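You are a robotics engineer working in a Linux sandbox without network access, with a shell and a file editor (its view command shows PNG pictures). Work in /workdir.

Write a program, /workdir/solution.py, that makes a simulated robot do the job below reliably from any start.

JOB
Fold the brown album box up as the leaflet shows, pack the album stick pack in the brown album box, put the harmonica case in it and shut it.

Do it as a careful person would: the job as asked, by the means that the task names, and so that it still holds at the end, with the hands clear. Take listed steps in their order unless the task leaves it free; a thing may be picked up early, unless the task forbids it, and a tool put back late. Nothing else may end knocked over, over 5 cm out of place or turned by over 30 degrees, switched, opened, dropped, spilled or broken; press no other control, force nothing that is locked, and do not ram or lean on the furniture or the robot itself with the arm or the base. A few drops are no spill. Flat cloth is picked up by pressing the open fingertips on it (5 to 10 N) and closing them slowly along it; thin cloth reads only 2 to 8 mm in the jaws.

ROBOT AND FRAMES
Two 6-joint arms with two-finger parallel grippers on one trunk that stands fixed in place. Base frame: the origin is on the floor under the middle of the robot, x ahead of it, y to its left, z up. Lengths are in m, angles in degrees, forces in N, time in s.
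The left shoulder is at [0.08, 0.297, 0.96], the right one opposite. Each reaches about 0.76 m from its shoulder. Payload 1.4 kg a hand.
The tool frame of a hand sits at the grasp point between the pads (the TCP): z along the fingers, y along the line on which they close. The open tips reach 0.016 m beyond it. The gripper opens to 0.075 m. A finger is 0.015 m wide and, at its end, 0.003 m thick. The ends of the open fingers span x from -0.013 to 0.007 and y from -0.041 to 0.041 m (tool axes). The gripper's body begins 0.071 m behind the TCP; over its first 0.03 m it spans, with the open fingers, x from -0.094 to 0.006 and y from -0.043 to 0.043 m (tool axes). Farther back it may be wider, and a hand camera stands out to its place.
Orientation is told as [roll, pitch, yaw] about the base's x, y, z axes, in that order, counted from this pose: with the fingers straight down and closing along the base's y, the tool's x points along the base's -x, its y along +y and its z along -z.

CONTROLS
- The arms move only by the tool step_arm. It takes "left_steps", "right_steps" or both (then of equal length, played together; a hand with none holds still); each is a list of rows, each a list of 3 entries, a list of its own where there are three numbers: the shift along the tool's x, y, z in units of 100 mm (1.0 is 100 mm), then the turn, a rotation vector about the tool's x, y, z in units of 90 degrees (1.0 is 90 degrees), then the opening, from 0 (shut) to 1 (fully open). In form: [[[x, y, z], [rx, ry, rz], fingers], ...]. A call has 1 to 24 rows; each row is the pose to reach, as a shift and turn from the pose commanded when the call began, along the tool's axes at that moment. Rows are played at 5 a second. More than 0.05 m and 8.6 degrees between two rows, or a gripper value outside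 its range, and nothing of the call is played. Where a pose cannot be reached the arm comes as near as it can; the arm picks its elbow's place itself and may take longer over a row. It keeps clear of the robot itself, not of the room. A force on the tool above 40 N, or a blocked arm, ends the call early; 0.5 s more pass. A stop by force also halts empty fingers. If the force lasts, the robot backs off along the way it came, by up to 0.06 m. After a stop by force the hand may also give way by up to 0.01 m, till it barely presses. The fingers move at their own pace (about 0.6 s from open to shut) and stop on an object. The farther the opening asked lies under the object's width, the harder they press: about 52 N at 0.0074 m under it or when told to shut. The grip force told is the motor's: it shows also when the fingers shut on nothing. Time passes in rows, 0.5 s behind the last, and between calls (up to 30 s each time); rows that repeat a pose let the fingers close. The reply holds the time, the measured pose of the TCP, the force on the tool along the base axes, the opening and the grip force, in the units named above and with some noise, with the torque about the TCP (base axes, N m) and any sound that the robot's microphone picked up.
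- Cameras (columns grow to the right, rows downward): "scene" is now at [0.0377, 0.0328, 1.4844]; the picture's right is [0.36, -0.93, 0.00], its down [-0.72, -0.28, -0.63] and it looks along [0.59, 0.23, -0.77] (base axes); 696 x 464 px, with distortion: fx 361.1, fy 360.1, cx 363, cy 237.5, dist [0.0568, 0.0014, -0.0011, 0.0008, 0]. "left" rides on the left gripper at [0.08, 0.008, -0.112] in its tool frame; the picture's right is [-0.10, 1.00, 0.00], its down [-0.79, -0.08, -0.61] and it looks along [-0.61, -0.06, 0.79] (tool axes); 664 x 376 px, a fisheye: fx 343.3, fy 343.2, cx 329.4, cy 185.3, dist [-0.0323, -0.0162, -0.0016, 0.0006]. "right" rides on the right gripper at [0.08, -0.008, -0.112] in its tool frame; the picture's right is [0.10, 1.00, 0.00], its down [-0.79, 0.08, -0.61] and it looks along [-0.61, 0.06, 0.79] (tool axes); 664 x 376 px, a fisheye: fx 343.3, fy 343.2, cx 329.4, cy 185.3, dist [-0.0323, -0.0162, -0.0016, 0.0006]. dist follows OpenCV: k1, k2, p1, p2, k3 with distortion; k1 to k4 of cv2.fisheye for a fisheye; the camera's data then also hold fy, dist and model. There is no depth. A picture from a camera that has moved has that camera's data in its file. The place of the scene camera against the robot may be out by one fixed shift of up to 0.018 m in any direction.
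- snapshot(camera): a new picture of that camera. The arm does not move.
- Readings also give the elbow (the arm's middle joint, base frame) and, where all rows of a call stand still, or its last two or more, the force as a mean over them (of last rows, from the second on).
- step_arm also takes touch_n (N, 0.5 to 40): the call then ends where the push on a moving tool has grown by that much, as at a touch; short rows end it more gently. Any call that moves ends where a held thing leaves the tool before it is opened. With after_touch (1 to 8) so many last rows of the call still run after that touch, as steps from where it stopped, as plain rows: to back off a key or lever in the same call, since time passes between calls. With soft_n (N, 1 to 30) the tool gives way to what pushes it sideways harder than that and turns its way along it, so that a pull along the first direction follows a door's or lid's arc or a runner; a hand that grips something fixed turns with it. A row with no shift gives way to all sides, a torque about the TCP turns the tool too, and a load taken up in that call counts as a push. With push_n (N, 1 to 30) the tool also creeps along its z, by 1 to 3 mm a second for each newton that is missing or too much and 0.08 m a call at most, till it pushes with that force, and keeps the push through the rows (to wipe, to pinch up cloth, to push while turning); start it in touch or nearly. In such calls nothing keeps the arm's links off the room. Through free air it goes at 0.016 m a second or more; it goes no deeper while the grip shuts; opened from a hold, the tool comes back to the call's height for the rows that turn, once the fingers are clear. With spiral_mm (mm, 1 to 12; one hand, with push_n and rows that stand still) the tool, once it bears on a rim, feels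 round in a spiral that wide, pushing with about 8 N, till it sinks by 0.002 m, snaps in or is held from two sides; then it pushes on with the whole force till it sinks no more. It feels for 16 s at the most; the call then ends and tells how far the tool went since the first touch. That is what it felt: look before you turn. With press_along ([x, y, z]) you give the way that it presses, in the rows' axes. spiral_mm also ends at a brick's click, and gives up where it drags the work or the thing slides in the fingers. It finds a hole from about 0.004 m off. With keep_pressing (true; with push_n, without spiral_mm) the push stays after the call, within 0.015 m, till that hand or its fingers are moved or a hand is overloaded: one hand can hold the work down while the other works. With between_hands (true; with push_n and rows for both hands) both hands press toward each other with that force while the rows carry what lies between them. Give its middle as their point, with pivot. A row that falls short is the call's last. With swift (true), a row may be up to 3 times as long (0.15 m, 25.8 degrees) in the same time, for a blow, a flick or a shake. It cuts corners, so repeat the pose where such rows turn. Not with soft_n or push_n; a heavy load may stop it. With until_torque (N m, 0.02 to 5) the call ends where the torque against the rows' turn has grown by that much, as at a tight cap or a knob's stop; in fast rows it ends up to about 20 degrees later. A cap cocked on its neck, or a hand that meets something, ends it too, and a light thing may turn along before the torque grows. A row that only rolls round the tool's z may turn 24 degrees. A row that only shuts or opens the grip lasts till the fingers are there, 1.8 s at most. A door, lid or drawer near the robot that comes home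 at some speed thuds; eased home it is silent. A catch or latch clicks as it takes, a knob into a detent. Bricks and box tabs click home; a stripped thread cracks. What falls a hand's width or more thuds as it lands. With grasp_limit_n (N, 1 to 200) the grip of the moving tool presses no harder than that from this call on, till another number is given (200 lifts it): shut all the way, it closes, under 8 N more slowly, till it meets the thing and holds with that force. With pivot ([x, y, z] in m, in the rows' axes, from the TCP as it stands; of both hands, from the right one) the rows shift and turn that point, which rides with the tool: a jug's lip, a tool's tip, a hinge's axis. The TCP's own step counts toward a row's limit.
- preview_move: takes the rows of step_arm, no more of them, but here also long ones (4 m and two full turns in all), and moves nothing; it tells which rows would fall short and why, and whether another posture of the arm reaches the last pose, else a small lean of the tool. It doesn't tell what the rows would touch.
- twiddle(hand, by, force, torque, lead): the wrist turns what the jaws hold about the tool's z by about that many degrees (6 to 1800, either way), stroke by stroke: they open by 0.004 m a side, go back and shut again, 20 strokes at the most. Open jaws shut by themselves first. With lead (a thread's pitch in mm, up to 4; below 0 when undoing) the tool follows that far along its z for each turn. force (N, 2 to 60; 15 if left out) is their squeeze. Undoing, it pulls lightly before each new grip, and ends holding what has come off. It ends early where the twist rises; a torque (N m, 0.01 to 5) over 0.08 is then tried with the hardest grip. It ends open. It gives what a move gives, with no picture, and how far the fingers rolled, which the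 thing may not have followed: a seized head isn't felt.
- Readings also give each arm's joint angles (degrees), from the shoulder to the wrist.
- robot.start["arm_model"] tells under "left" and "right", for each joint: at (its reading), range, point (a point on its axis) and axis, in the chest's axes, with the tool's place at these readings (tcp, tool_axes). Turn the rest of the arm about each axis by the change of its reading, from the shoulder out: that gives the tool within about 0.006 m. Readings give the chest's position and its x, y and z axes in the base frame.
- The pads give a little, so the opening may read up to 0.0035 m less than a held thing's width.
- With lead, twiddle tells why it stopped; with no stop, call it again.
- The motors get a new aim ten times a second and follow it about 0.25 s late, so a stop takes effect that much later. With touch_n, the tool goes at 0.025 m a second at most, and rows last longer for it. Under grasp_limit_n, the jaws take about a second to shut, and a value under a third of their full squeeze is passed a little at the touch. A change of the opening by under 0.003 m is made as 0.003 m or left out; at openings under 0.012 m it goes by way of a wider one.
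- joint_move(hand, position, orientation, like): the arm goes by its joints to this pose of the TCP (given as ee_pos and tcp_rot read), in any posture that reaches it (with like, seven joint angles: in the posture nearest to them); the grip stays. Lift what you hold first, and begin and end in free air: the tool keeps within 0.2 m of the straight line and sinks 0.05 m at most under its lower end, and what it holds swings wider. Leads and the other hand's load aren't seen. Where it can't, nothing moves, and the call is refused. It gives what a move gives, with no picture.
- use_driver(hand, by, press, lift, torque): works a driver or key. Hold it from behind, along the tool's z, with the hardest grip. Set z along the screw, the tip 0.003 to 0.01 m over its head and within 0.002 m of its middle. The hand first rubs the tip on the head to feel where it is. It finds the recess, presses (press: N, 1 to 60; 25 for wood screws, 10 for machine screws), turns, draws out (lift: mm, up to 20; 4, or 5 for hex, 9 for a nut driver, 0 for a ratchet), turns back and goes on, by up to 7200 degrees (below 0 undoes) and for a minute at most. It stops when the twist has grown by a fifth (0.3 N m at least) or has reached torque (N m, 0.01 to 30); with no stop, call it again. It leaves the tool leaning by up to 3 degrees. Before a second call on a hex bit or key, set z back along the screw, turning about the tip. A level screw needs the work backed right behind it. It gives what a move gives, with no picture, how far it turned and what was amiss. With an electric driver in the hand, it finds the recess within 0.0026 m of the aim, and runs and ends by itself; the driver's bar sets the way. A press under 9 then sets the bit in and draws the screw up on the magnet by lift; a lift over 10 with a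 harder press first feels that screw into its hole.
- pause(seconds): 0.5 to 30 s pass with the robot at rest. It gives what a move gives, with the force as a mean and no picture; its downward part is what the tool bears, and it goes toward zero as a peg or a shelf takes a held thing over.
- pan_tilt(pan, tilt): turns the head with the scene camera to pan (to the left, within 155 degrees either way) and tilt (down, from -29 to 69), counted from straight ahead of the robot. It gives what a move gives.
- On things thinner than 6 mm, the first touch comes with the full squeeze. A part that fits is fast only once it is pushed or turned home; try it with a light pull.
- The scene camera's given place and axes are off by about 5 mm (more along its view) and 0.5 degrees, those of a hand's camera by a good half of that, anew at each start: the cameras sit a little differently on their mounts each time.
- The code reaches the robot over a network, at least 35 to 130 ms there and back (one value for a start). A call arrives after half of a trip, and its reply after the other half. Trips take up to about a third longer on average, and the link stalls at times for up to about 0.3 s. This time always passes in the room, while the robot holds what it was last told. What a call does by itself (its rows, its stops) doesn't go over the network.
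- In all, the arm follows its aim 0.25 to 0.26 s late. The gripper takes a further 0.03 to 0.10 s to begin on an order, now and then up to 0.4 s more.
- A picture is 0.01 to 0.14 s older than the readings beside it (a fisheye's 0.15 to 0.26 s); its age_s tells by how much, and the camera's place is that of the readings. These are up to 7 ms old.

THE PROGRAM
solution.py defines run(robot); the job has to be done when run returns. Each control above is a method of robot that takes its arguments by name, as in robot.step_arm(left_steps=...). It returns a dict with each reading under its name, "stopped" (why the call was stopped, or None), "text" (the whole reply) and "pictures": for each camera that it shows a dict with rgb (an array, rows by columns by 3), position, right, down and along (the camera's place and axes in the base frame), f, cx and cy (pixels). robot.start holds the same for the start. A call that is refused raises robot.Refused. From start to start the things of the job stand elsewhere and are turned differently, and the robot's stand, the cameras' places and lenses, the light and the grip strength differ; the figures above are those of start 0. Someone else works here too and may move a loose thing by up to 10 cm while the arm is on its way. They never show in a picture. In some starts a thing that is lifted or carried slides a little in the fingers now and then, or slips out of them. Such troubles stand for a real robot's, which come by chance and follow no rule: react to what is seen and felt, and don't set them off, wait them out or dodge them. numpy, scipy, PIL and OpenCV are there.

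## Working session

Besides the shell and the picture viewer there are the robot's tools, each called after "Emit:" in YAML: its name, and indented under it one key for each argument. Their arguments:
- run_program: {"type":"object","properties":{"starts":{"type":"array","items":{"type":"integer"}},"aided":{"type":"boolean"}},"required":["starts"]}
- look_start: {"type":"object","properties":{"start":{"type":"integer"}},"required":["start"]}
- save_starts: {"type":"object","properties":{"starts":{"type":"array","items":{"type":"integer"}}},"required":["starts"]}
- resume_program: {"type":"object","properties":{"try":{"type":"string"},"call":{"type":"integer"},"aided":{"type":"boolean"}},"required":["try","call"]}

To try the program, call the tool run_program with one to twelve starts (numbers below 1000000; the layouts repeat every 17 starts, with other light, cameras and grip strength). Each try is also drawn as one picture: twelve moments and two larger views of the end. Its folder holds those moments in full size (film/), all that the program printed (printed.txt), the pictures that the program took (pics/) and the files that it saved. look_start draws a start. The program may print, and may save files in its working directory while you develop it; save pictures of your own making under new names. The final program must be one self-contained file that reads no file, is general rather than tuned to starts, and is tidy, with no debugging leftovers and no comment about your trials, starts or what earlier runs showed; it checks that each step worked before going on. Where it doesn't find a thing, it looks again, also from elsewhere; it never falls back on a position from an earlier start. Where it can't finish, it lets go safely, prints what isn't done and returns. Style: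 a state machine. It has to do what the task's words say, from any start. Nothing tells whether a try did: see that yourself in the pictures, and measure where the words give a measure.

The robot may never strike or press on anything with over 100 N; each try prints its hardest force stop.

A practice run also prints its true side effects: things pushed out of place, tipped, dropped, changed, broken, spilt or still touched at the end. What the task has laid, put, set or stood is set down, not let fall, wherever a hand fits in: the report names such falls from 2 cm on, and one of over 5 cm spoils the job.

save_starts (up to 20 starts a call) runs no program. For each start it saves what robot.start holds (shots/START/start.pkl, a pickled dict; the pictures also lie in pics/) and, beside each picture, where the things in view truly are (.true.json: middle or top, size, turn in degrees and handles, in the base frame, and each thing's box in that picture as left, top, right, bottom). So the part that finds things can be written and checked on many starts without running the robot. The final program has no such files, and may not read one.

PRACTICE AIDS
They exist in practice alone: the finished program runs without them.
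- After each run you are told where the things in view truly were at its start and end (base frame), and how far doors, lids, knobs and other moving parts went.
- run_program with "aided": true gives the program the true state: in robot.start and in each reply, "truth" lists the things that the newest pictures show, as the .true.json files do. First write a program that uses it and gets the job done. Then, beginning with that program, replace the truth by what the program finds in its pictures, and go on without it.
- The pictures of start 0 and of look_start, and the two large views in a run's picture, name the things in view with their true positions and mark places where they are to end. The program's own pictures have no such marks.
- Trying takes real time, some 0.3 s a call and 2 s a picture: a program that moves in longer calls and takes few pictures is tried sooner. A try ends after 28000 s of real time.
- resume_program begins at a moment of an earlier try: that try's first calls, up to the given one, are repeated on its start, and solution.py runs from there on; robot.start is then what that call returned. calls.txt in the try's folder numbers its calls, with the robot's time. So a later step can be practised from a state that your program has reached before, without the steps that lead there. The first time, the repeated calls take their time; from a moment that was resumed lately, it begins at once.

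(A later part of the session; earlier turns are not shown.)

```bash
cd /workdir/dev; cat f1t.py r2.py embed.py lg mont.py
```

```text
CUR = {}
def rep(tag):
    rig, arm, g, c = CUR['rig'], CUR['arm'], CUR.get('grip'), CUR['crease']; w = arm.width
    s = ''
    if g: s = 'B%s A%s th %.0f' % (g.measure(arm.here((g.corner, -g.flip * w / 2, TIP_Z)).at).round(), g.measure(arm.here((g.corner, g.flip * w / 2, TIP_Z)).at).round(), rotvec(arm.tool()[1] @ g.upright.T) @ g.axis)
    P(rig.n, tag, s, 'w %.0f g %.0f' % (w * 1e3, rig.reply[arm.hand + '_grip_force']), ' '.join(x for x in tstate(rig.reply).split() if x.startswith((short(c) + '=', 'box')) or c in ('inner', 'front', 'lid')))
def fold(rig, hand, crease, along, want, top=28):
    b = rig.belief; arm = rig.arms[hand]; CUR.update(rig=rig, arm=arm, crease=crease)
    room, flip, lean = max((min(joint_room(hand, q.tcp, q.R) for q in (Straddle(b.frames(), crease, along, f, l).heel(22, t, 70) for t in (0, top))) - abs(l), f, l) for f in (1, -1) for l in (0,)); P(crease, 'room %.0f' % room, flip, lean)
    g = Straddle(b.frames(), crease, along, flip, lean); arm.jump(g.heel(22, 0, 75, 100))
    for k in range(8):
        angle = b.angles()[crease] + (b.angles()['top'] if crease == 'inner' else 0)
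        if angle > want - 3: break
        g = Straddle(b.frames(), crease, along, flip, lean); arm.glide(g.heel(g.depth(angle), 0, 75, 25 + g.edge(angle)[1]), dwell=1)
        b.loosen(b.part['box'], [3, 3, 1.5]); SEEN[hand] = 1; look(rig, hand); rig.off = b.box - truepose(things(rig.reply['truth']))
        g = CUR['grip'] = Straddle(b.frames(), crease, along, flip, lean)
        if angle < 14: lift(arm, g, angle, max(21, top))
        elif angle < 38: scoop(arm, g, angle, min(top, 28))
        else: iron(arm, g, angle, top, want + 75)
        mirror(rig, True); rep('stroke %d' % k)
    arm.glide(g.heel(22, 0, 75, 100))
def drag(rig, hand, at, goal):
    b = rig.belief; arm = rig.arms[hand]; p = W(b, *at, 3); v = p - ROOT[hand]; R = ori(np.arctan2(v[1], v[0]) / RAD); box = b.box.copy()
    arm.jump(Pose(p + EZ * 0.08, R, 0.075)); arm.glide(Pose(p + EZ * 0.01, R, 0.075)); last = Pose(p, R, 0.075, push=-EZ * 8); arm.glide(last, speed=0.02)
    F = CARD.frames(goal, {}); q = F[1][0] + F[0][0] @ np.array([*at, 3]) / 1000; g = Pose(q, rot(EZ * (goal[2] - box[2])) @ R, 0.075, push=-EZ * 8 + unit(q - p) * 4)
    arm.glide(g, start=last, speed=0.05, spin=20); arm.glide(g.but(push=-EZ), g.but(at=q + EZ * 0.08, push=0 * EZ), start=g); mirror(rig, True); P('dragged', goal, tstate(rig.reply))

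def save(rig, tag):
    b = rig.belief; P('CHECKPOINT', tag, rig.n, tstate(rig.reply))
    pickle.dump((b.x, b.cov, b.mount, rig.off, rig.n, dict(SEEN), [{k: v for k, v in vars(a).items() if k != 'rig'} for a in rig.arms.values()]), open('state_%s.pkl' % tag, 'wb'))
def restore(robot, blob):
    import base64
    x, cov, mount, off, n, seen, arms = pickle.loads(base64.b64decode(blob)); rig = Rig.__new__(Rig); rig.robot = robot; rig.reply = robot.start
    b = rig.belief = Belief(dict(robot.start, pictures={h: dict(right=EX, down=EY, along=EZ, position=EX) for h in ROOT})); b.x, b.cov, b.mount, rig.off, rig.n = x, cov, mount, off, n; SEEN.update(seen)
    rig.arms = {h: Arm(h, rig) for h in ROOT}
    for a, d in zip(rig.arms.values(), arms): vars(a).update(d)
    return rig, b
HULL = np.array([(x, y, z) for x in (-0.092, 0.007) for y in (-0.04, 0.04) for z in (-0.071, -0.15)] + [(0.1, y, z) for y in (-0.025, 0.025) for z in (-0.1, -0.14)])
def plat(q):
    p = HULL @ q.R.T + q.tcp
    return np.maximum(p[:, 0] - 0.168, p[:, 2] - 0.88).min() * 1000
def ear(rig, hand, crease, goal=160, **k):
    b = rig.belief; arm = rig.arms[hand]; CUR.update(rig=rig, arm=arm, crease=crease, grip=None); angle = b.angles()[crease]; opts = []
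    for f in (1, -1):
        e = Ear(b.frames(), crease, f); ts = np.arange(angle, goal + 1, 4.); ok = np.array([min(joint_room(hand, q.tcp, q.R), plat(q)) > 7 for q in (e.pose(t, 3) for t in ts)])
        if ok[:12].any():
            i = ok.argmax(); j = i + np.append(~ok[i:], True).argmax() - 1; opts.append((ts[j] - 0.01 * ts[i], f, ts[i], ts[j]))
    _, flip, first, goal = max(opts); P(crease, flip, first, goal)
    arm.jump(Ear(b.frames(), crease, flip).pose(angle, 75, 70, first)); rig.call('pause', seconds=0.5)
    b.loosen(b.part['box'], [3, 3, 1.5]); look(rig, hand, True); rig.off = b.box - truepose(things(rig.reply['truth']))
    swing(arm, Ear(b.frames(), crease, flip), angle, first, goal, **k); mirror(rig, True); rep('let go')
def best(hand, make, options):
    return max((min(joint_room(hand, q.tcp, q.R) for q in make(*o)) * 1.0, o) for o in options)

def wall_grip(b, pitch):
    def room(side, y, f, l):
        w = Wall(b.frames(), side, y, f, l); ps = [w.pose(p) for p in (0, pitch / 2, pitch)]
        return min(min(joint_room('left', q.tcp, q.R), plat(q)) for q in ps)
    return max((min(room(s, y, f, l), 20) - abs(l - 15) / 10, (s, y, f, l)) for s in (1,) for y in (28,) for f in (1, -1) for l in range(0, 21, 5))
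def front(rig, part=0):
    b = rig.belief; L, R = rig.arms['left'], rig.arms['right']; CUR.update(rig=rig, arm=R, crease='front', grip=None)
    mk = lambda f, l, al: Straddle(b.frames(), 'front', al, f, l)
    room, o = max((min(min(joint_room('right', q.tcp, q.R) for q in (mk(f, l, 0).pose(p, 0, t, 20) for p, t in (((75, 100), -35), ((-10, 160), -20), ((0, 80), -15), ((-20, 50), -20), ((0, 25), 0)))), 25) - abs(l) / 2, (f, l, 0)) for f in (1, -1) for l in range(-25, 26, 5)); P('front', room, o)
    if part == 0:
        park(rig, 'left')
        for tilt, roll in ((0, 0), (0, 60), (10, -50)):
            q = mk(*o).pose((60, 130), 0, tilt, 75); R.jump(q.but(R=q.R @ rot(EZ * roll * 0.5))); rig.call('pause', seconds=0.5); look(rig, 'right', True)
        R.jump(mk(*o).pose((170, 170), 0, -30, 0))
        room, w = wall_grip(b, -30); P('wall', room, w); w = Wall(b.frames(), *w)
        L.jump(w.pose(0, 45, 80)); seize(L, w)
    CUR['grip'] = mk(*o); sweep(R, mk(*o), L, w)
    h = L.here(); L.glide(h.but(width=0.04, push=0 * EZ), dwell=3); L.glide(h.but(width=0.04, push=0 * EZ, at=h.at + EZ * 0.08)); mirror(rig, True); R.glide(Pose([0.3, -0.15, 0.92], ori(30), 0.075), speed=0.15)

def afloat(rig, hand, crease, along, goal, first=-22):
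    b = rig.belief; arm = rig.arms[hand]; CUR.update(rig=rig, arm=arm, crease=crease); angle = b.angles()[crease]
    room, flip = max((min(joint_room(hand, q.tcp, q.R) for q in (Straddle(b.frames(), crease, along, f, 0).heel(22, t, 70) for t in ((first, 20) if angle < 38 else (0, 32)))), f) for f in (1, -1)); P(crease, 'room %.0f' % room, flip)
    g = Straddle(b.frames(), crease, along, flip, 0); arm.jump(g.heel(22, 0, 75, 110))
    arm.glide(g.heel(g.depth(angle), 0, 75, 55 + g.edge(angle)[1]), dwell=1)
    b.loosen(b.part['box'], [3, 3, 1.5]); SEEN[hand] = 1; look(rig, hand, True); rig.off = b.box - truepose(things(rig.reply['truth']))
    g = CUR['grip'] = Straddle(b.frames(), crease, along, flip, 0, angle < 38)
    if angle < 38: scoop2(arm, g, angle + g.slope, min(first + angle + g.slope, 0), 20)
    else: iron(arm, g, angle, 32, goal)
    arm.glide(g.heel(22, 0, 75, 110)); mirror(rig, True); P('  ->', tstate(rig.reply))
ITEM = {'album stick pack': (85, 50, 18), 'harmonica case': (108, 36, 23)}
def held(at, yaw, lean, gap, **k): return Pose(at, ori(yaw, lean), gap / 1000, **k)
def pack(rig, name, X, Y):
    b = rig.belief; t = TRUE[name]; size = ITEM[name]; p = np.array([*t['centre'][:2], TABLE + 0.007]); q = W(b, X, Y, 10)
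    opts = [(min(15, *(joint_room(h, w.tcp, w.R) for w in (held(p, t['yaw'] + f, l, 0), held(p + EZ * 0.08, t['yaw'] + f, l, 0), held(q, b.box[2] + 90 + g, l, 0), held(q + EZ * 0.08, b.box[2] + 90 + g, l, 0)))) - abs(l) / 10, h, f, g, l) for h in ROOT for f in (0, 180) for g in (0, 180) for l in range(-20, 45, 5)]
    room, h, f, g, l = max(opts); P(name, max(opts)); arm = rig.arms[h]; park(rig, 'left' if h == 'right' else 'right'); y0, y1 = t['yaw'] + f, b.box[2] + 90 + g
    arm.jump(held(p + EZ * 0.09, y0, l, 75)); t = things(rig.reply['truth']).get(name, t); p[:2] = t['centre'][:2]; y0 = t['yaw'] + f; P(t['centre'], t['yaw'])
    arm.glide(held(p + EZ * 0.05, y0, l, 75), held(p, y0, l, 75)); arm.glide(held(p, y0, l, size[1], aim=0), dwell=6, grasp_limit_n=20); P('grip', arm.width, rig.reply[h + '_grip_force'])
    arm.glide(held(p + EZ * 0.075, y0, l, size[1], aim=0)); P('felt', arm.felt()); arm.glide(held(q + EZ * 0.075, y1, l, size[1], aim=0), speed=0.15, spin=40)
    arm.glide(held(q + EZ * 0.012, y1, l, size[1], aim=0)); arm.glide(held(q, y1, l, size[1], aim=0, push=-EZ * 3), speed=0.03); P('set', arm.width, inbox(b, arm.here().at))
    arm.glide(held(q, y1, l, size[1] + 12), dwell=3, grasp_limit_n=200); arm.glide(held(q + EZ * 0.1, y1, l, size[1] + 12))
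    t = things(rig.reply['truth']).get(name); P('now', t and (inbox(b, np.array(t['centre'])), t['yaw'] - b.box[2]))
def haul(rig, hand, goal):
    b = rig.belief; arm = rig.arms[hand]; box = b.box.copy()
    def at(pose, up, gap, f, l, **k):
        F = CARD.frames(pose, {}); return Pose(F[1][0] + F[0][0] @ np.array([-96.6, 0, 28 + up]) / 1000, ori(pose[2] + 90 + f, l), gap / 1000, **k)
    room, f, l = max((min(15, *(joint_room(hand, w.tcp, w.R) for w in (at(box, 0, 0, f, l), at(goal, 0, 0, f, l)))) - abs(l) / 10, f, l) for f in (0, 180) for l in range(-25, 30, 5)); P('haul', room, f, l)
    arm.jump(at(box, 90, 30, f, l)); arm.glide(at(box, 35, 30, f, l), at(box, 0, 30, f, l)); arm.glide(at(box, 0, 3, f, l, aim=0), dwell=3, grasp_limit_n=200)
    arm.glide(*[at(box + (goal - box) * k, 0, 3, f, l, aim=0) for k in np.linspace(0, 1, 6)[1:]], spin=25); arm.glide(at(goal, 0, 25, f, l), dwell=2); arm.glide(at(goal, 90, 25, f, l)); mirror(rig, True); P('hauled', goal, tstate(rig.reply))
def run(robot):
    rig, b = restore(robot, BLOB); L, R = rig.arms['left'], rig.arms['right']
    afloat(rig, 'left', 'wing R', -15, 0); park(rig, 'left')
    haul(rig, 'right', np.array([485, 50, 12.])); park(rig, 'right')
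    afloat(rig, 'left', 'wing L', 15, 0)
    afloat(rig, 'left', 'flap', 0, 0)
    save(rig, 'scooped')
    afloat(rig, 'left', 'wing L', 15, 168)
    afloat(rig, 'left', 'wing R', -15, 168)
    save(rig, 'wings')
    afloat(rig, 'left', 'flap', 0, 155)
    save(rig, 'flap')
    park(rig, 'left'); rig.view('scene'); P(tstate(rig.reply))
import sys,glob,base64
run=sorted(glob.glob('/workdir/runs/%s*'%sys.argv[1]))[-1]
open('/workdir/dev/st.py','w').write('BLOB = %r\n'%base64.b64encode(open(f'{run}/state_{sys.argv[2]}.pkl','rb').read()))
#!/bin/bash
cd /workdir/runs; d=$(ls -d ${1}* | tail -1); cat $d/log.txt | cut -c1-${W:-150} | head -${N:-90}
import sys,glob,cv2,numpy as np,os
# usage: mont.py run cols scale name...   (names: 004_left, film/03, or a glob)
if os.path.exists('/tmp/m.png'): os.remove('/tmp/m.png')
run=sorted(glob.glob('/workdir/runs/%s*'%(sys.argv[1] if sys.argv[1]!='-' else '')))[-1]; cols=int(sys.argv[2]); sc=float(sys.argv[3])
ims=[]
for n in sys.argv[4:]:
    crop=None
    if ':' in n: n,c=n.split(':'); crop=list(map(int,c.split(',')))
    fs=sorted(glob.glob(f'{run}/pics/{n}.png')+glob.glob(f'{run}/{n}.png')+glob.glob(f'{run}/{n}.jpg'))
    for f in fs:
        im=cv2.imread(f)
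        if '/pics/' in f and 'scene' not in f: im=cv2.rotate(im,cv2.ROTATE_180)
        if crop: im=im[crop[1]:crop[3],crop[0]:crop[2]]
        im=cv2.resize(im,None,fx=sc,fy=sc,interpolation=cv2.INTER_AREA if sc<1 else cv2.INTER_CUBIC)
        cv2.putText(im,os.path.basename(f)[:-4],(3,14),0,0.5,(0,255,255),1); ims.append(im)
W=max(i.shape[1] for i in ims); rows=[]
for k in range(0,len(ims),cols):
    g=ims[k:k+cols]; H=max(i.shape[0] for i in g); r=np.zeros((H,W*cols,3),np.uint8)
    for j,i in enumerate(g): r[:i.shape[0],j*W:j*W+i.shape[1]]=i
    rows.append(r)
cv2.imwrite('/tmp/m.png',np.vstack(rows))
```

```bash
cd /workdir; ls runs | tail -5; ls runs/039_start13 runs/039_start13/pics | head -60; cat dev/mock.py; cat dev/lay.py; python3 -c "
import json;d=json.load(open('/workdir/runs/039_start13/pics/'+sorted(__import__('os').listdir('/workdir/runs/039_start13/pics'))[-1].replace('.png','.json'))); print(d)" | cut -c1-600
```

```text
035_start13
036_start13
037_start13
038_start13
039_start13
runs/039_start13:
calls.txt
film
film.png
log.txt
pics
printed.txt
solution.py
state_flap.pkl
state_scooped.pkl
state_wings.pkl
v340_left.png
v362_left.png
v375_left.png
v388_left.png
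v401_left.png
v414_left.png

runs/039_start13/pics:
397_left.json
397_left.png
420_left.json
420_left.png
433_left.json
433_left.png
447_left.json
447_left.png
461_left.json
461_left.png
474_left.json
474_left.png
487_scene.json
487_scene.png
"""Kinematic stand-in for the robot: python3 mock.py START [START...]"""
import sys,os,pickle,runpy,copy,glob,json,numpy as np,cv2
sys.path.insert(0,'/workdir/dev')
from lay import truth,truepose
class Refused(Exception): pass
class Robot:
    Refused=Refused
    def __init__(s,n,G):
        s.G=G; s.n=n; st=pickle.load(open(f'/workdir/shots/{n}/start.pkl','rb')); s.T=truth(n); s.pose=truepose(s.T)*[1000,1000,1]; s.ang={}
        s.cmd={h:(np.array(st[h+'_ee_pos']),G['from_rpy'](st[h+'_tcp_rot'])) for h in('left','right')}; s.w={h:0.075 for h in s.cmd}; s.t=0; s.st=st; s.calls=0
        s.mount={h:((np.array(st['pictures'][h]['position'])-s.cmd[h][0])@s.cmd[h][1],np.array([st['pictures'][h][k] for k in('right','down','along')])@s.cmd[h][1]) for h in s.cmd}
        s.start=dict(st,truth=list(s.T.values())); s.items={k:dict(s.T[k]) for k in('album stick pack','harmonica case') if k in s.T}
    def reply(s):
        s.calls+=1; r=dict(stopped=None,text='',time=s.t,truth=list(s.T.values()),pictures={})
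        for h,(p,R) in s.cmd.items(): r.update({h+'_ee_pos':p.tolist(),h+'_tcp_rot':s.G['to_rpy'](R).tolist(),h+'_gripper_width':s.w[h],h+'_grip_force':0,h+'_contact_force':[0,0,0],h+'_mean force':[0,0,0]})
        return r
    def check(s,h,p,R):
        m=s.G['joint_room'](h,p,R)
        if m<0: print('MOCK: out of reach',s.calls+1,h,round(m,1),s.G['inverse'](h,p,R)[0].round())
    def step_arm(s,left_steps=None,right_steps=None,**k):
        for h,rows in(('left',left_steps),('right',right_steps)):
            if not rows: continue
            json.dumps(rows); assert 1<=len(rows)<=24; p0,R0=s.cmd[h]; a,A=p0,R0
            for d,v,g in rows:
                p,R=p0+R0@np.array(d)/10,R0@s.G['rot'](np.array(v)*90); assert 0<=g<=1 and np.linalg.norm(p-a)<=0.05 and np.linalg.norm(s.G['rotvec'](A.T@R))<=8.6; a,A=p,R
            s.check(h,p,R); s.cmd[h]=(p,R); s.w[h]=g*0.075
        s.t+=0.6+0.2*len(left_steps or right_steps); return s.reply()
    def joint_move(s,hand,position,orientation,like=None):
        s.cmd[hand]=(np.array(position),s.G['from_rpy'](orientation)); s.check(hand,*s.cmd[hand]); s.t+=1.1; return s.reply()
    def pause(s,seconds): s.t+=seconds+.6; return s.reply()
    def pan_tilt(s,pan,tilt): s.t+=1; return s.reply()
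    def snapshot(s,camera):
        G=s.G; pic=dict(s.st['pictures'][camera]); s.calls+=1
        if camera!='scene':
            p,R=s.cmd[camera]; pic['position']=p+R@s.mount[camera][0]; pic['right'],pic['down'],pic['along']=s.mount[camera][1]@R.T
        cam=G['Camera'](pic,np.array(pic['position']),np.array([pic[k] for k in('right','down','along')])); im=np.full(pic['rgb'].shape,(125,130,138),np.uint8); F=G['CARD'].frames(s.pose,s.ang); polys=[]
        for i,k in enumerate(G['NAMES']):
            o=np.array(G['PANELS'][k][3],float); o=np.vstack([a+(b-a)*np.linspace(0,1,20)[:,None] for a,b in zip(o,np.roll(o,-1,0))])
            for z in(0,1,2,3):
                Wp=np.c_[o,0*o[:,0]+z]/1000@F[0][i].T+F[1][i]; polys.append((-np.linalg.norm(Wp.mean(0)-cam.place),Wp,0.8+0.2*abs(F[0][i][2,2])))
        for _,Wp,sh in sorted(polys,key=lambda a:a[0]): cv2.fillPoly(im,[np.round(cam.project(Wp)*16).astype(np.int32)],(200*sh,165*sh,110*sh),cv2.LINE_AA,4)
        pic['rgb']=im; return dict(stopped=None,text='',pictures={camera:pic},truth=list(s.T.values()))
if __name__=='__main__':
    os.makedirs('/tmp/mock',exist_ok=True); os.chdir('/tmp/mock'); os.system('rm -f *; cp /workdir/solution.py .')
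    for n in sys.argv[1:]:
        G=runpy.run_path('solution.py'); G=G['run'].__globals__; r=Robot(int(n),G); G['MOCK']=r; G['run'](r); print('mock',n,'time',round(r.t),'calls',r.calls)
import json,glob,pickle,numpy as np
def truth(s):
    T={}
    for f in glob.glob(f'/workdir/shots/{s}/pics/*.true.json'):
        t=json.load(open(f)); t=t['things'] if isinstance(t,dict) else t
        for x in t: T[x['name'].replace('brown album box','').strip() or 'box']=x
    return T
PIV={'lid flap':(0,283.5),'wall top':(0,-130.7),'front wall':(0,-81.5),'back wall':(0,81.5),'lid':(0,131),'left side':(-96.5,0),'right side':(96.5,0)}
def truepose(T):
    A=[(0,0)]+[v for k,v in PIV.items() if k in T and abs(T[k]['pivot'][2]-0.741)<0.002]; Bq=[T['box']['centre'][:2]]+[T[k]['pivot'][:2] for k in PIV if k in T and abs(T[k]['pivot'][2]-0.741)<0.002]
    A=np.array(A)@[1e-3,1e-3j]; Bq=np.array(Bq)@[1,1j]
    z=((Bq-Bq.mean())*np.conj(A-A.mean())).sum() if len(A)>2 else np.exp(1j*np.radians(T['box']['yaw'])); z/=abs(z); c=Bq.mean()-z*A.mean()
    return np.array([c.real,c.imag,np.degrees(np.angle(z))])
if __name__=='__main__':
  for s in range(17):
    T=truth(s); b=T['box']; c=np.array(b['centre'][:2]); a=np.radians(b['yaw']); R=np.array([[np.cos(a),-np.sin(a)],[np.sin(a),np.cos(a)]])
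    o='%2d box %s %3.0f |'%(s,c,b['yaw'])
    for k in ('album stick pack','harmonica case'):
        if k in T:
            p=np.array(T[k]['centre'][:2]); v=p-[0.06,-0.3]
            o+=' %s yaw %4.0f box(%4.0f,%4.0f) dR %.3f dL %.3f az %3.0f|'%(p,T[k]['yaw'],*(R.T@(p-c)*1000),np.linalg.norm(v),np.linalg.norm(p-[0.06,0.3]),np.degrees(np.arctan2(v[1],v[0])))
    print(o,[k for k in T if k not in('album stick pack','harmonica case','box','inside') and 'now' not in T[k]])
{'position': [0.0344, 0.0103, 1.4745], 'right': [0.127, -0.9919, 0.0], 'down': [-0.8358, -0.107, -0.5385], 'along': [0.5341, 0.0684, -0.8426], 'f': 305.0, 'cx': 363.0, 'cy': 237.5, 'fy': 304.2, 'dist': [0.0568, 0.0014, -0.0011, 0.0008, 0], 'model': 'radial', 'age_s': 0.109}
```

View /workdir/start0/pics/000_scene.png

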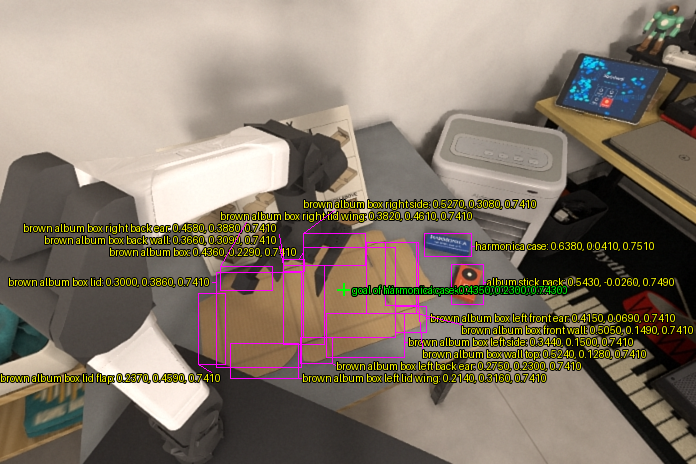

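View /workdir/runs/039_start13/pics/487_scene.png

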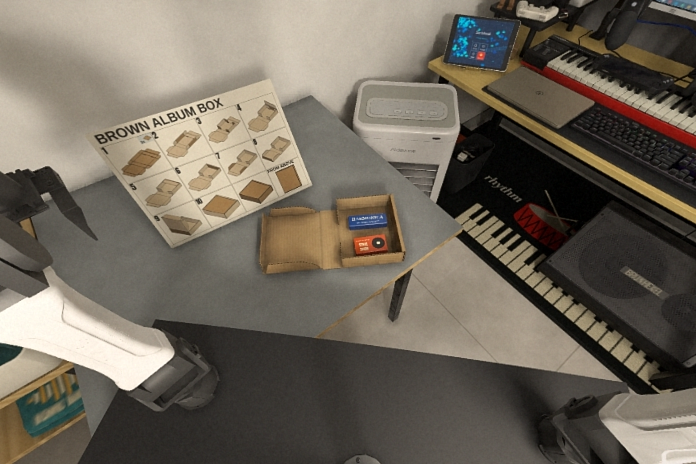

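```bash
cd /workdir; cat runs/039_start13/printed.txt | tail -30; ls /tmp/*.png | head -30; ls runs | head -50
```

```text
/tmp/m.png
/tmp/m0.png
/tmp/m1.png
/tmp/m2.png
002_start6
003_start6
004_start4
005_start4
006_start15
007_start15
007_start2
008_start14
008_start15
009_start14
009_start15
010_start14
011_start14
011_start15
012_start10
012_start16
012_start4
012_start8
013_start10
013_start8
014_start10
014_start8
015_start10
015_start16
016_start10
016_start8
017_start0
017_start1
017_start2
017_start3
017_start4
017_start5
017_start6
017_start7
017_start8
018_start10
018_start11
018_start12
018_start13
018_start14
018_start15
018_start16
018_start9
019_start10
019_start7
020_start10
020_start13
021_start10
021_start13
022_start13
```

```bash
cd /workdir/dev; python3 embed.py 039 flap
sed -i 's/"front": 49.0}/"front": 49.0, "back": 48.9}/' f1.py
cat > f2.py <<'EOF'

def lidrep(rig, tag):
    L = rig.arms['left']; g = CUR['g']
    P(rig.n, tag, 'tip', g.measure(L.here().at).round(), 'felt', np.array([L.felt() @ g.out, L.felt()[2]]), ' '.join(x for x in tstate(rig.reply).split() if x.split('=')[0] in ('back', 'lid', 'flap', 'wL', 'wR', 'inner', 'beL', 'beR') or 'box' in x))
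def pickflip(b, hand, crease, along, places, leans=(0,)):
    return max((min(20, min(joint_room(hand, q.tcp, q.R) for q in (Straddle(b.frames(), crease, along, f, l).pose(p, 0, t, 0) for p, t in places))) - abs(l) / 3, f, l) for f in (1, -1) for l in leans)
def lid_at(total, s):
    back = min(90, 0.7 * total)
    return polar(48.9, back) + polar(s, total) + polar(1.5, total - 90)
def lid(rig):
    b = rig.belief; L, R = rig.arms['left'], rig.arms['right']
    o = pickflip(b, 'right', 'front', 0, (((-3, 50), -35), ((-3, 65), -45)), range(-25, 26, 5)); P('front', o); h = Straddle(b.frames(), 'front', 0, *o[1:])
    o = pickflip(b, 'left', 'back', 0, (((205, 0), -50), ((20, 140), -35), ((-100, 70), -15), ((-140, 50), -15)), range(-25, 26, 5)); P('back', o); g = CUR['g'] = Straddle(b.frames(), 'back', 0, *o[1:])
    L.jump(g.pose((225, 110), 0, -40, 0))
    R.jump(h.pose((-3, 110), 0, -35, 0)); R.glide(h.pose((-3, 60), 0, -35, 0), dwell=2); R.glide(h.pose((-3, 50), 0, -35, 0, press=12), speed=0.02); P('holder', h.measure(R.here().at))
    def tip(place, tilt, **k): return g.pose(place, -3, tilt, 0, **k)
    L.glide(tip((222, 15), -50)); L.glide(tip((222, 3), -50, press=1), speed=0.02); lidrep(rig, 'down')
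    last = tip((197, 3), -50, press=1, inward=1.5); L.glide(last, speed=0.02); lidrep(rig, 'touch')
    for total in (10, 20, 30, 45, 60, 75, 90, 105, 120, 130, 140, 150, 158):
        s = np.interp(total, (0, 25, 60, 110, 160), (146, 143, 128, 85, 95)); tilt = np.interp(total, (30, 90, 170), (-50, -35, -15))
        under = np.interp(total, (0, 25, 60), (5, 6, 0))
        f = np.interp(total, (0, 30, 110), (0.5, 1, 2))
        pose = tip(lid_at(total, s) + polar(under, total - 90), tilt, inward=f * sin(total) + (total < 25), press=-f * cos(total)); L.glide(pose, start=last, speed=0.06); last = pose; lidrep(rig, 'lid %d' % total)
        if total in (60, 130): rig.view('scene')
    rig.view('scene'); save(rig, 'ajar')
    return g, h, last
def run(robot):
    rig, b = restore(robot, BLOB); L, R = rig.arms['left'], rig.arms['right']
    g, h, last = lid(rig)
    R.glide(h.pose((30, 75), 0, -35, 0), h.pose((120, 130), 0, -35, 0)); lidrep(rig, 'holder off')
    for total, f in ((163, 2), (168, 3), (174, 5), (180, 8)):
        pose = g.pose(lid_at(total, 95), -3, -15, 0, press=f); L.glide(pose, start=last, speed=0.04); last = pose; lidrep(rig, 'lid %d' % total)
    rig.view('scene'); rig.view('right')
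    L.glide(g.pose((-60, 150), -3, -15, 0), speed=0.04); lidrep(rig, 'off'); rig.view('scene')
EOF
./mk.sh xp.py f1.py f1t.py st.py f2.py
```

```text
(no output)
```

Emit:
resume_program:
  try: "039_start13"
  call: 424
  aided: true

```text
start 13: the program ran to its end; ended at 775 s after 32 calls; force stops 0; side effects: merch box lid is still touched; picture: runs/040_start13/film.png
truly, at the start (base frame, m): brown album box middle [0.414, 0.234, 0.741], turned 37.0 degrees; album stick pack middle [0.547, 0.004, 0.749], turned 61.0 degrees; brown album box inside top [0.413, 0.235, 0.743], turned 37.0 degrees; harmonica case middle [0.652, 0.072, 0.751], turned -22.0 degrees; brown album box back wall middle [0.35, 0.318, 0.741], turned to -0.0 degrees (shut 90.0, open 0.0); brown album box left back ear middle [0.254, 0.244, 0.741], turned to 0.0 degrees (shut 90.0, open 0.0); brown album box left side middle [0.318, 0.16, 0.741], turned to 0.0 degrees (shut 90.0, open 0.0); brown album box lid middle [0.289, 0.399, 0.741], turned to 0.0 degrees (shut 90.0, open 0.0); brown album box left lid wing middle [0.199, 0.334, 0.741], turned to 0.0 degrees (shut 90.0, open 0.0); brown album box right back ear middle [0.446, 0.391, 0.741], turned to 0.0 degrees (shut 90.0, open 0.0); brown album box right side middle [0.511, 0.307, 0.741], turned to 0.0 degrees (shut 90.0, open 0.0); brown album box right lid wing middle [0.375, 0.468, 0.741], turned to 0.0 degrees (shut 90.0, open 0.0); brown album box front wall middle [0.479, 0.149, 0.741], turned to -0.0 degrees (shut 90.0, open 0.0); brown album box left front ear middle [0.383, 0.075, 0.741], turned to -0.0 degrees (shut 90.0, open 0.0); brown album box lid flap middle [0.23, 0.475, 0.741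], turned to 0.0 degrees (shut 90.0, open 0.0); brown album box wall top middle [0.496, 0.127, 0.741], turned to -0.0 degrees (shut 90.0, open 0.0)
truly, at the end (base frame, m): brown album box middle [0.489, 0.051, 0.741], turned 14.0 degrees; album stick pack middle [0.447, 0.039, 0.752], turned 106.0 degrees; brown album box inside top [0.488, 0.053, 0.743], turned 14.0 degrees; harmonica case middle [0.523, 0.056, 0.754], turned -77.0 degrees; brown album box lid flap middle [0.491, 0.042, 0.901], turned to 89.4 degrees (shut 90.0, open 0.0); brown album box lid middle [0.476, 0.101, 0.85], turned to 53.7 degrees (shut 90.0, open 0.0); brown album box right lid wing middle [0.567, 0.106, 0.842], turned to 97.8 degrees (shut 90.0, open 0.0); brown album box left lid wing middle [0.392, 0.063, 0.842], turned to 94.4 degrees (shut 90.0, open 0.0); brown album box back wall middle [0.467, 0.137, 0.765], turned to 72.1 degrees (shut 90.0, open 0.0); brown album box wall top middle [0.508, -0.025, 0.791], turned to 85.5 degrees (shut 90.0, open 0.0); brown album box right back ear middle [0.537, 0.144, 0.766], turned to 90.1 degrees (shut 90.0, open 0.0); brown album box left back ear middle [0.403, 0.11, 0.766], turned to 90.0 degrees (shut 90.0, open 0.0); brown album box right side middle [0.582, 0.074, 0.766], turned to 89.7 degrees (shut 90.0, open 0.0); brown album box front wall middle [0.508, -0.028, 0.766], turned to 89.4 degrees (shut 90.0, open 0.0); brown album box left side middle [0.395, 0.028, 0.766], turned to 90.6 degrees (shut 90.0, open 0.0); brown album box inner wall middle [0.507, -0.022, 0.767], turned to 93.7 degrees (shut 90.0, open 0.0)
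truly, parts that move: brown album box back wall turns from 90 (shut) to 0 (open) degrees: -0 at the start, -0 to 90.5 on the way, 72.1 at the end; brown album box left back ear turns from 90 (shut) to 0 (open) degrees: 0 at the start, 0 to 90.1 on the way, 90 at the end; brown album box left side turns from 90 (shut) to 0 (open) degrees: 0 at the start, 0 to 90.7 on the way, 90.6 at the end; brown album box lid turns from 90 (shut) to 0 (open) degrees: 0 at the start, -4 to 73.7 on the way, 53.7 at the end; brown album box left lid wing turns from 90 (shut) to 0 (open) degrees: 0 at the start, 0 to 159.9 on the way, 94.4 at the end; brown album box right back ear turns from 90 (shut) to 0 (open) degrees: 0 at the start, 0 to 90.1 on the way, 90.1 at the end; brown album box right side turns from 90 (shut) to 0 (open) degrees: 0 at the start, 0 to 89.9 on the way, 89.7 at the end; brown album box right lid wing turns from 90 (shut) to 0 (open) degrees: 0 at the start, 0 to 165.9 on the way, 97.8 at the end
```

```bash
/workdir/dev/lg
```

```text
front (16.666666666666668, -1, 10)
back (18.333333333333332, 1, -5)
holder [-4.1 55.5]
430 down tip [226.   1.] felt [0.6 0.4] inner=94 beL=89 wL=94 lid=-1 flap=92 beR=89 wR=98 box(489,52,14,z0,t0)
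431 touch tip [204.  -2.] felt [-3.8 -1.9] inner=94 beL=89 wL=94 lid=-1 flap=92 beR=89 wR=98 box(489,52,14,z0,t0)
432 lid 10 tip [202.  20.] felt [-4.9 -1.1] inner=94 beL=89 wL=94 flap=92 beR=89 wR=98 box(489,52,14,z0,t0)
433 lid 20 tip [188.  53.] felt [-2.3 -0.3] back=15 inner=94 beL=89 wL=94 lid=5 flap=92 wR=98 box(489,52,14,z1,t0)
434 lid 30 tip [176.  80.] felt [-2.4 -0.8] back=21 inner=94 beL=89 wL=94 lid=9 flap=92 wR=98 box(489,52,14,z1,t0)
435 lid 45 tip [144. 117.] felt [-2.1 -0.1] back=31 inner=94 beL=89 wL=94 lid=14 flap=92 wR=98 box(489,52,14,z1,t0)
436 lid 60 tip [104. 144.] felt [-1.9 -0.6] back=46 inner=94 beL=89 wL=94 lid=12 flap=92 wR=98 box(489,52,14,z2,t1)
438 lid 75 tip [ 62. 152.] felt [-1.7 -0.9] back=60 inner=94 wL=94 lid=11 flap=92 beR=89 wR=98 box(489,52,14,z2,t1)
439 lid 90 tip [ 23. 146.] felt [-1.2 -0.9] back=75 inner=94 wL=94 lid=10 flap=92 beR=89 wR=98 box(489,52,14,z1,t1)
440 lid 105 tip [-10. 134.] felt [-0.9 -0.8] back=90 inner=94 wL=94 lid=9 flap=92 beR=90 wR=98 box(489,52,14,z1,t0)
441 lid 120 tip [-33. 124.] felt [-2.4 -1.8] back=90 inner=94 beL=90 wL=94 lid=24 flap=92 beR=90 wR=98 box(489,52,14,z1,t0)
442 lid 130 tip [-50. 114.] felt [-1.9 -1.1] back=90 inner=94 beL=90 wL=94 lid=38 flap=92 beR=90 wR=98 box(489,52,14,z1,t0)
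444 lid 140 tip [-61. 104.] felt [-1.7 -0.7] back=90 inner=94 beL=90 wL=94 lid=49 flap=92 beR=90 wR=98 box(489,52,14,z1,t0)
445 lid 150 tip [-71.  92.] felt [-1.5 -1.2] back=90 inner=94 beL=90 wL=94 lid=60 flap=92 beR=90 wR=98 box(489,52,14,z1,t0)
446 lid 158 tip [-76.  80.] felt [-1.8 -1.7] back=90 inner=94 beL=90 wL=94 lid=68 flap=92 beR=90 wR=98 box(489,52,14,z0,t0)
CHECKPOINT ajar 447 back=90 front=89 inner=94 beL=90 wL=94 lid=68 flap=92 beR=90 feR=90 wR=98 sR=90 top=86 box(489,52,14,z0,t0)
448 holder off tip [-77.  80.] felt [-1.7 -1.4] back=90 inner=94 beL=90 wL=94 lid=69 flap=92 beR=90 wR=98 box(489,51,14,z0,t0)
449 lid 163 tip [-80.  73.] felt [-1.4 -2.6] back=90 inner=94 beL=90 wL=94 lid=74 flap=92 beR=90 wR=98 box(489,51,14,z0,t0)
450 lid 168 tip [-81.  73.] felt [-2.5 -5.9] back=90 inner=94 beL=90 wL=94 lid=74 flap=92 beR=90 wR=98 box(489,51,14,z0,t0)
451 lid 174 tip [-81.  72.] felt [ -4.1 -10.7] back=90 inner=94 beL=90 wL=94 lid=74 flap=92 beR=90 wR=98 box(489,51,14,z0,t0)
452 lid 180 tip [-82.  70.] felt [ -4.7 -14.8] back=90 inner=94 beL=90 wL=94 lid=74 flap=92 beR=90 wR=98 box(489,51,14,z0,t0)
455 off tip [-54. 148.] felt [-0.4  0.3] back=72 inner=94 beL=90 wL=94 lid=54 flap=89 beR=90 wR=98 box(489,51,14,z0,t0)
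```

```bash
cd /workdir/dev; python3 embed.py 040 ajar
cat > r3.py <<'EOF'
def together(rig, ways, starts):
    plans = {arm: [] for arm in ways}
    for arm, way in ways.items(): plans[arm] = arm.plan(way, 1, 100, starts[arm])
    return rig.play(plans)
def run(robot):
    rig, b = restore(robot, BLOB); L, R = rig.arms['left'], rig.arms['right']
    h = Straddle(b.frames(), 'front', 0, -1, 10); g = CUR['g'] = Straddle(b.frames(), 'back', 0, 1, -5)
    def on_flap(total, flap, r=22):
        p = lid_at(total, 153.1) + polar(r, total + flap) + polar(1.5, total + flap - 90)
        return h.pose((-p[0] - 163.4, p[1]), -3, -45, 0, inward=1.5)
    def on_lid(total, f): return g.pose(lid_at(total, 95), -3, -15, 0, press=f, inward=0.5)
    R.glide(h.pose((10, 60), 0, -35, 0), h.pose((14, 80), 0, -45, 0)); lidrep(rig, 'holder off')
    L.glide(on_lid(160, 2)); lidrep(rig, 'ajar')
    R.glide(on_flap(160, 92), speed=0.03); lidrep(rig, 'flap'); P(h.measure(R.here().at))
    R.glide(on_flap(160, 110), speed=0.03); lidrep(rig, 'flap'); P(h.measure(R.here().at)); rig.view('scene')
    together(rig, {L: [on_lid(t, 2.5) for t in np.linspace(160, 168, 7)[1:]], R: [on_flap(t, 106, 21) for t in np.linspace(160, 168, 7)[1:]]}, {L: on_lid(160, 2), R: on_flap(160, 110)}); lidrep(rig, 'in')
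    R.glide(h.pose((30, 75), 0, -35, 0), h.pose((120, 130), 0, -35, 0)); lidrep(rig, 'off'); save(rig, 'tucked')
    for total, f in ((172, 3), (176, 4), (180, 6), (180, 10)):
        L.glide(on_lid(total, f), speed=0.04); lidrep(rig, 'lid %d' % total)
    L.glide(g.pose((-60, 150), -3, -15, 0), speed=0.04); lidrep(rig, 'off'); rig.view('scene'); rig.call('pause', seconds=20); lidrep(rig, 'later')
EOF
./mk.sh xp.py f1.py f1t.py st.py f2.py r3.py
```

```text
(no output)
```

Emit:
resume_program:
  try: "040_start13"
  call: 447
  aided: true

```text
start 13: the program ran to its end; ended at 802 s after 14 calls; force stops 0; side effects: merch box lid is still touched; picture: runs/041_start13/film.png
truly, at the start (base frame, m): brown album box middle [0.414, 0.234, 0.741], turned 37.0 degrees; album stick pack middle [0.547, 0.004, 0.749], turned 61.0 degrees; brown album box inside top [0.413, 0.235, 0.743], turned 37.0 degrees; harmonica case middle [0.652, 0.072, 0.751], turned -22.0 degrees; brown album box back wall middle [0.35, 0.318, 0.741], turned to -0.0 degrees (shut 90.0, open 0.0); brown album box left back ear middle [0.254, 0.244, 0.741], turned to 0.0 degrees (shut 90.0, open 0.0); brown album box left side middle [0.318, 0.16, 0.741], turned to 0.0 degrees (shut 90.0, open 0.0); brown album box lid middle [0.289, 0.399, 0.741], turned to 0.0 degrees (shut 90.0, open 0.0); brown album box left lid wing middle [0.199, 0.334, 0.741], turned to 0.0 degrees (shut 90.0, open 0.0); brown album box right back ear middle [0.446, 0.391, 0.741], turned to 0.0 degrees (shut 90.0, open 0.0); brown album box right side middle [0.511, 0.307, 0.741], turned to 0.0 degrees (shut 90.0, open 0.0); brown album box right lid wing middle [0.375, 0.468, 0.741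], turned to 0.0 degrees (shut 90.0, open 0.0); brown album box front wall middle [0.479, 0.149, 0.741], turned to -0.0 degrees (shut 90.0, open 0.0); brown album box left front ear middle [0.383, 0.075, 0.741], turned to -0.0 degrees (shut 90.0, open 0.0); brown album box lid flap middle [0.23, 0.475, 0.741], turned to 0.0 degrees (shut 90.0, open 0.0); brown album box wall top middle [0.496, 0.127, 0.741], turned to -0.0 degrees (shut 90.0, open 0.0)
truly, at the end (base frame, m): brown album box middle [0.481, 0.057, 0.741], turned 12.0 degrees; album stick pack middle [0.439, 0.047, 0.752], turned 104.0 degrees; brown album box inside top [0.481, 0.059, 0.743], turned 12.0 degrees; harmonica case middle [0.515, 0.062, 0.754], turned -78.0 degrees; brown album box lid flap middle [0.484, 0.046, 0.895], turned to 91.8 degrees (shut 90.0, open 0.0); brown album box lid middle [0.47, 0.107, 0.848], turned to 57.6 degrees (shut 90.0, open 0.0); brown album box right lid wing middle [0.561, 0.11, 0.839], turned to 97.7 degrees (shut 90.0, open 0.0); brown album box left lid wing middle [0.385, 0.071, 0.839], turned to 94.3 degrees (shut 90.0, open 0.0); brown album box wall top middle [0.498, -0.019, 0.791], turned to 85.5 degrees (shut 90.0, open 0.0); brown album box back wall middle [0.462, 0.145, 0.765], turned to 70.3 degrees (shut 90.0, open 0.0); brown album box right back ear middle [0.532, 0.149, 0.766], turned to 88.3 degrees (shut 90.0, open 0.0); brown album box right side middle [0.575, 0.078, 0.766], turned to 89.7 degrees (shut 90.0, open 0.0); brown album box left back ear middle [0.397, 0.119, 0.766], turned to 89.6 degrees (shut 90.0, open 0.0); brown album box inner wall middle [0.497, -0.016, 0.767], turned to 93.7 degrees (shut 90.0, open 0.0); brown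 album box front wall middle [0.499, -0.023, 0.766], turned to 89.4 degrees (shut 90.0, open 0.0); brown album box left side middle [0.387, 0.037, 0.766], turned to 90.5 degrees (shut 90.0, open 0.0)
truly, parts that move: brown album box back wall turns from 90 (shut) to 0 (open) degrees: -0 at the start, -0 to 90.5 on the way, 70.3 at the end; brown album box left back ear turns from 90 (shut) to 0 (open) degrees: 0 at the start, 0 to 90.1 on the way, 89.6 at the end; brown album box left side turns from 90 (shut) to 0 (open) degrees: 0 at the start, 0 to 90.6 on the way, 90.5 at the end; brown album box lid turns from 90 (shut) to 0 (open) degrees: 0 at the start, -0.9 to 92 on the way, 57.6 at the end; brown album box left lid wing turns from 90 (shut) to 0 (open) degrees: 0 at the start, 0 to 94.4 on the way, 94.3 at the end; brown album box right back ear turns from 90 (shut) to 0 (open) degrees: 0 at the start, 0 to 90.1 on the way, 88.3 at the end; brown album box right side turns from 90 (shut) to 0 (open) degrees: 0 at the start, 0 to 89.7 on the way, 89.7 at the end; brown album box right lid wing turns from 90 (shut) to 0 (open) degrees: 0 at the start, 0 to 97.9 on the way, 97.7 at the end
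```

```bash
/workdir/dev/lg
```

```text
448 holder off tip [-77.  80.] felt [-1.6 -1.5] back=90 inner=94 beL=90 wL=94 lid=69 flap=92 beR=90 wR=98 box(489,52,14,z0,t0)
449 ajar tip [-79.  77.] felt [-1.4 -1.7] back=90 inner=94 wL=94 lid=71 flap=92 beR=90 wR=98 box(489,51,14,z0,t0)
450 flap tip [-79.  77.] felt [-1.4 -1.7] back=90 inner=94 wL=94 lid=71 flap=97 beR=90 wR=98 box(489,51,14,z0,t0)
[-8.8 77.7]
451 flap tip [-79.  77.] felt [-1.4 -1.6] back=90 inner=94 wL=94 lid=71 flap=108 beR=90 wR=98 box(489,51,14,z0,t0)
[-13.4  77.5]
453 in tip [-83.  65.] felt [-1.3 -1.7] back=90 inner=94 wL=94 lid=80 flap=110 beR=90 wR=98 box(489,51,14,z0,t0)
454 off tip [-83.  65.] felt [-1.2 -1.6] back=90 inner=94 beL=90 wL=94 lid=80 flap=96 beR=90 wR=98 box(489,51,14,z0,t0)
CHECKPOINT tucked 454 back=90 front=89 inner=94 beL=90 wL=94 sL=91 lid=80 flap=96 beR=90 wR=98 sR=90 top=86 box(489,51,14,z0,t0)
455 lid 172 tip [-85.  54.] felt [-1.  -2.3] back=90 inner=94 wL=94 lid=88 flap=92 beR=90 wR=98 box(489,51,14,z0,t0)
456 lid 176 tip [-86.  53.] felt [-1.  -2.9] back=90 inner=94 wL=94 lid=89 flap=92 beR=90 wR=98 box(489,51,14,z0,t0)
457 lid 180 tip [-87.  47.] felt [-1.3 -5.3] back=90 inner=94 wL=94 lid=92 flap=90 beR=90 wR=98 box(489,51,14,z0,t0)
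458 lid 180 tip [-87.  47.] felt [-1.5 -9.6] back=90 inner=94 wL=94 lid=92 flap=90 beR=90 wR=98 box(489,51,14,z0,t0)
459 off tip [-55. 151.] felt [0.  1.1] back=71 inner=94 beL=90 wL=94 lid=58 flap=92 beR=88 wR=98 box(481,57,12,z0,t0)
461 later tip [-55. 153.] felt [-0.3  0.3] back=70 inner=94 beL=90 wL=94 lid=58 flap=92 beR=88 wR=98 box(481,57,12,z0,t0)
```

```bash
cd /workdir/dev; python3 embed.py 039 wings
cat > r3.py <<'EOF'
def together(rig, ways, starts):
    return rig.play({arm: arm.plan(way, 0.05, 40, starts[arm]) for arm, way in ways.items()})
class Servo:
    def __init__(s, rig): s.rig = rig; s.lead = {}; s.last = {}
    def go(s, goals, gain=0.7, limit=0.025):
        aims = {a: p.but(at=p.at + s.lead.setdefault(a, np.zeros(3))) for a, p in goals.items()}
        together(s.rig, {a: [p] for a, p in aims.items()}, {a: s.last.get(a) for a in aims}); s.last.update(aims)
        for a, p in goals.items():
            e = p.at - a.here(p.point).at; e = e * max(0, 1 - 0.001 / (np.linalg.norm(e) + 1e-9))
            s.lead[a] = np.clip(s.lead[a] + gain * e, -limit, limit)
def lid_at(total, s):
    return polar(48.9, min(90, 0.85 * total)) + polar(s, total) + polar(1.5, total - 90)
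def run(robot):
    rig, b = restore(robot, BLOB); L, R = rig.arms['left'], rig.arms['right']
    h = Straddle(b.frames(), 'front', 0, -1, 10); g = CUR['g'] = Straddle(b.frames(), 'back', 0, 1, -5)
    L.jump(g.pose((225, 130), 0, -40, 0))
    R.jump(h.pose((-3, 110), 0, -40, 0)); R.glide(h.pose((-3, 60), 0, -40, 0), dwell=2); R.glide(h.pose((-3, 50), 0, -40, 0, press=12), speed=0.02); P('holder', h.measure(R.here().at))
    def tip(place, tilt, gap=0, **k): return g.pose(place, -gap / 2 - 3, tilt, gap, **k)
    L.glide(tip((222, 15), -50)); L.glide(tip((222, 3), -50, press=1), speed=0.02); lidrep(rig, 'down')
    last = tip((197, 3), -50, press=1, inward=1.5); L.glide(last, speed=0.02); lidrep(rig, 'touch')
    def on_lid(total, inward=0):
        s = np.interp(total, (0, 25, 60, 90, 120), (146, 143, 128, 90, 52)); tilt = np.interp(total, (30, 90), (-50, -33))
        under = np.interp(total, (0, 25, 60), (5, 6, 0)); f = np.interp(total, (0, 30, 90, 120), (0.5, 1, 1.5, 3))
        return tip(lid_at(total, s) + polar(under, total - 90), tilt, np.interp(total, (105, 135), (0, 60)), inward=f * sin(total) + (total < 25) + inward, press=-f * cos(total))
    for part in ((10, 20, 30), (45, 60), (75, 90), (105, 120), (135,)):
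        way = [on_lid(t) for t in part]; L.glide(*way, start=last, speed=0.06); last = way[-1]; lidrep(rig, 'lid %d' % part[-1])
    R.glide(h.pose((15, 66), 0, -40, 0), h.pose((70, 100), 0, -45, 0)); lidrep(rig, 'holder off')
    sv = Servo(rig); sv.last[L] = last
    for t in (143, 150, 155, 155): sv.go({L: on_lid(t)}); lidrep(rig, 'lid %d' % t)
    rig.view('scene'); rig.view('right'); mirror(rig, True); save(rig, 'ajar'); a = b.angles(); total = a['back'] + a['lid']
    h = Straddle(b.frames(), 'front', 0, -1, 10)
    def on_flap(total, flap, r, f=0):
        p = lid_at(total, 153.1) + polar(r, total + flap) + polar(1.5, total + flap - 90)
        return h.pose((-p[0] - 163.4, p[1]), -1.5, -45, 0, inward=f)
    R.glide(on_flap(total, 30, 45), on_flap(total, 45, 34), speed=0.04)
    for flap in (55, 65, 75, 85, 95, 103, 108):
        f = np.interp(flap, (50, 95), (0, 3))
        sv.go({R: on_flap(total, flap, np.interp(flap, (55, 100), (33, 27)), f), L: on_lid(155, f)}); lidrep(rig, 'flap %d' % flap); P('    ', h.measure(R.here().at), R.felt() @ h.out, sv.lead[R] * 1e3, sv.lead[L] * 1e3)
    for d in (4, 8, 11):
        sv.go({R: on_flap(total + d, 108 - d / 3, 27, 3), L: on_lid(155 + d, 3)}); lidrep(rig, 'down %d' % d); P('    ', h.measure(R.here().at), R.felt() @ h.out)
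    rig.view('scene')
    together(rig, {R: [h.pose((15, 65), 0, -45, 0)], L: [on_lid(166).but(push=-EZ * 5)]}, sv.last); lidrep(rig, 'off'); save(rig, 'tucked')
    R.glide(h.pose((100, 130), 0, -45, 0)); last = on_lid(166).but(push=-EZ * 5)
    for total, f in ((174, 6), (180, 8), (180, 12)):
        pose = on_lid(total).but(push=-EZ * f); L.glide(pose, start=last, speed=0.04); last = pose; lidrep(rig, 'lid %d' % total)
    L.glide(tip((-48, 58), -33, 72), tip((-48, 150), -33, 72), start=last, speed=0.04); lidrep(rig, 'off'); rig.view('scene'); rig.call('pause', seconds=20); lidrep(rig, 'later')
EOF
./mk.sh xp.py f1.py f1t.py st.py f2.py r3.py
```

```text
(no output)
```

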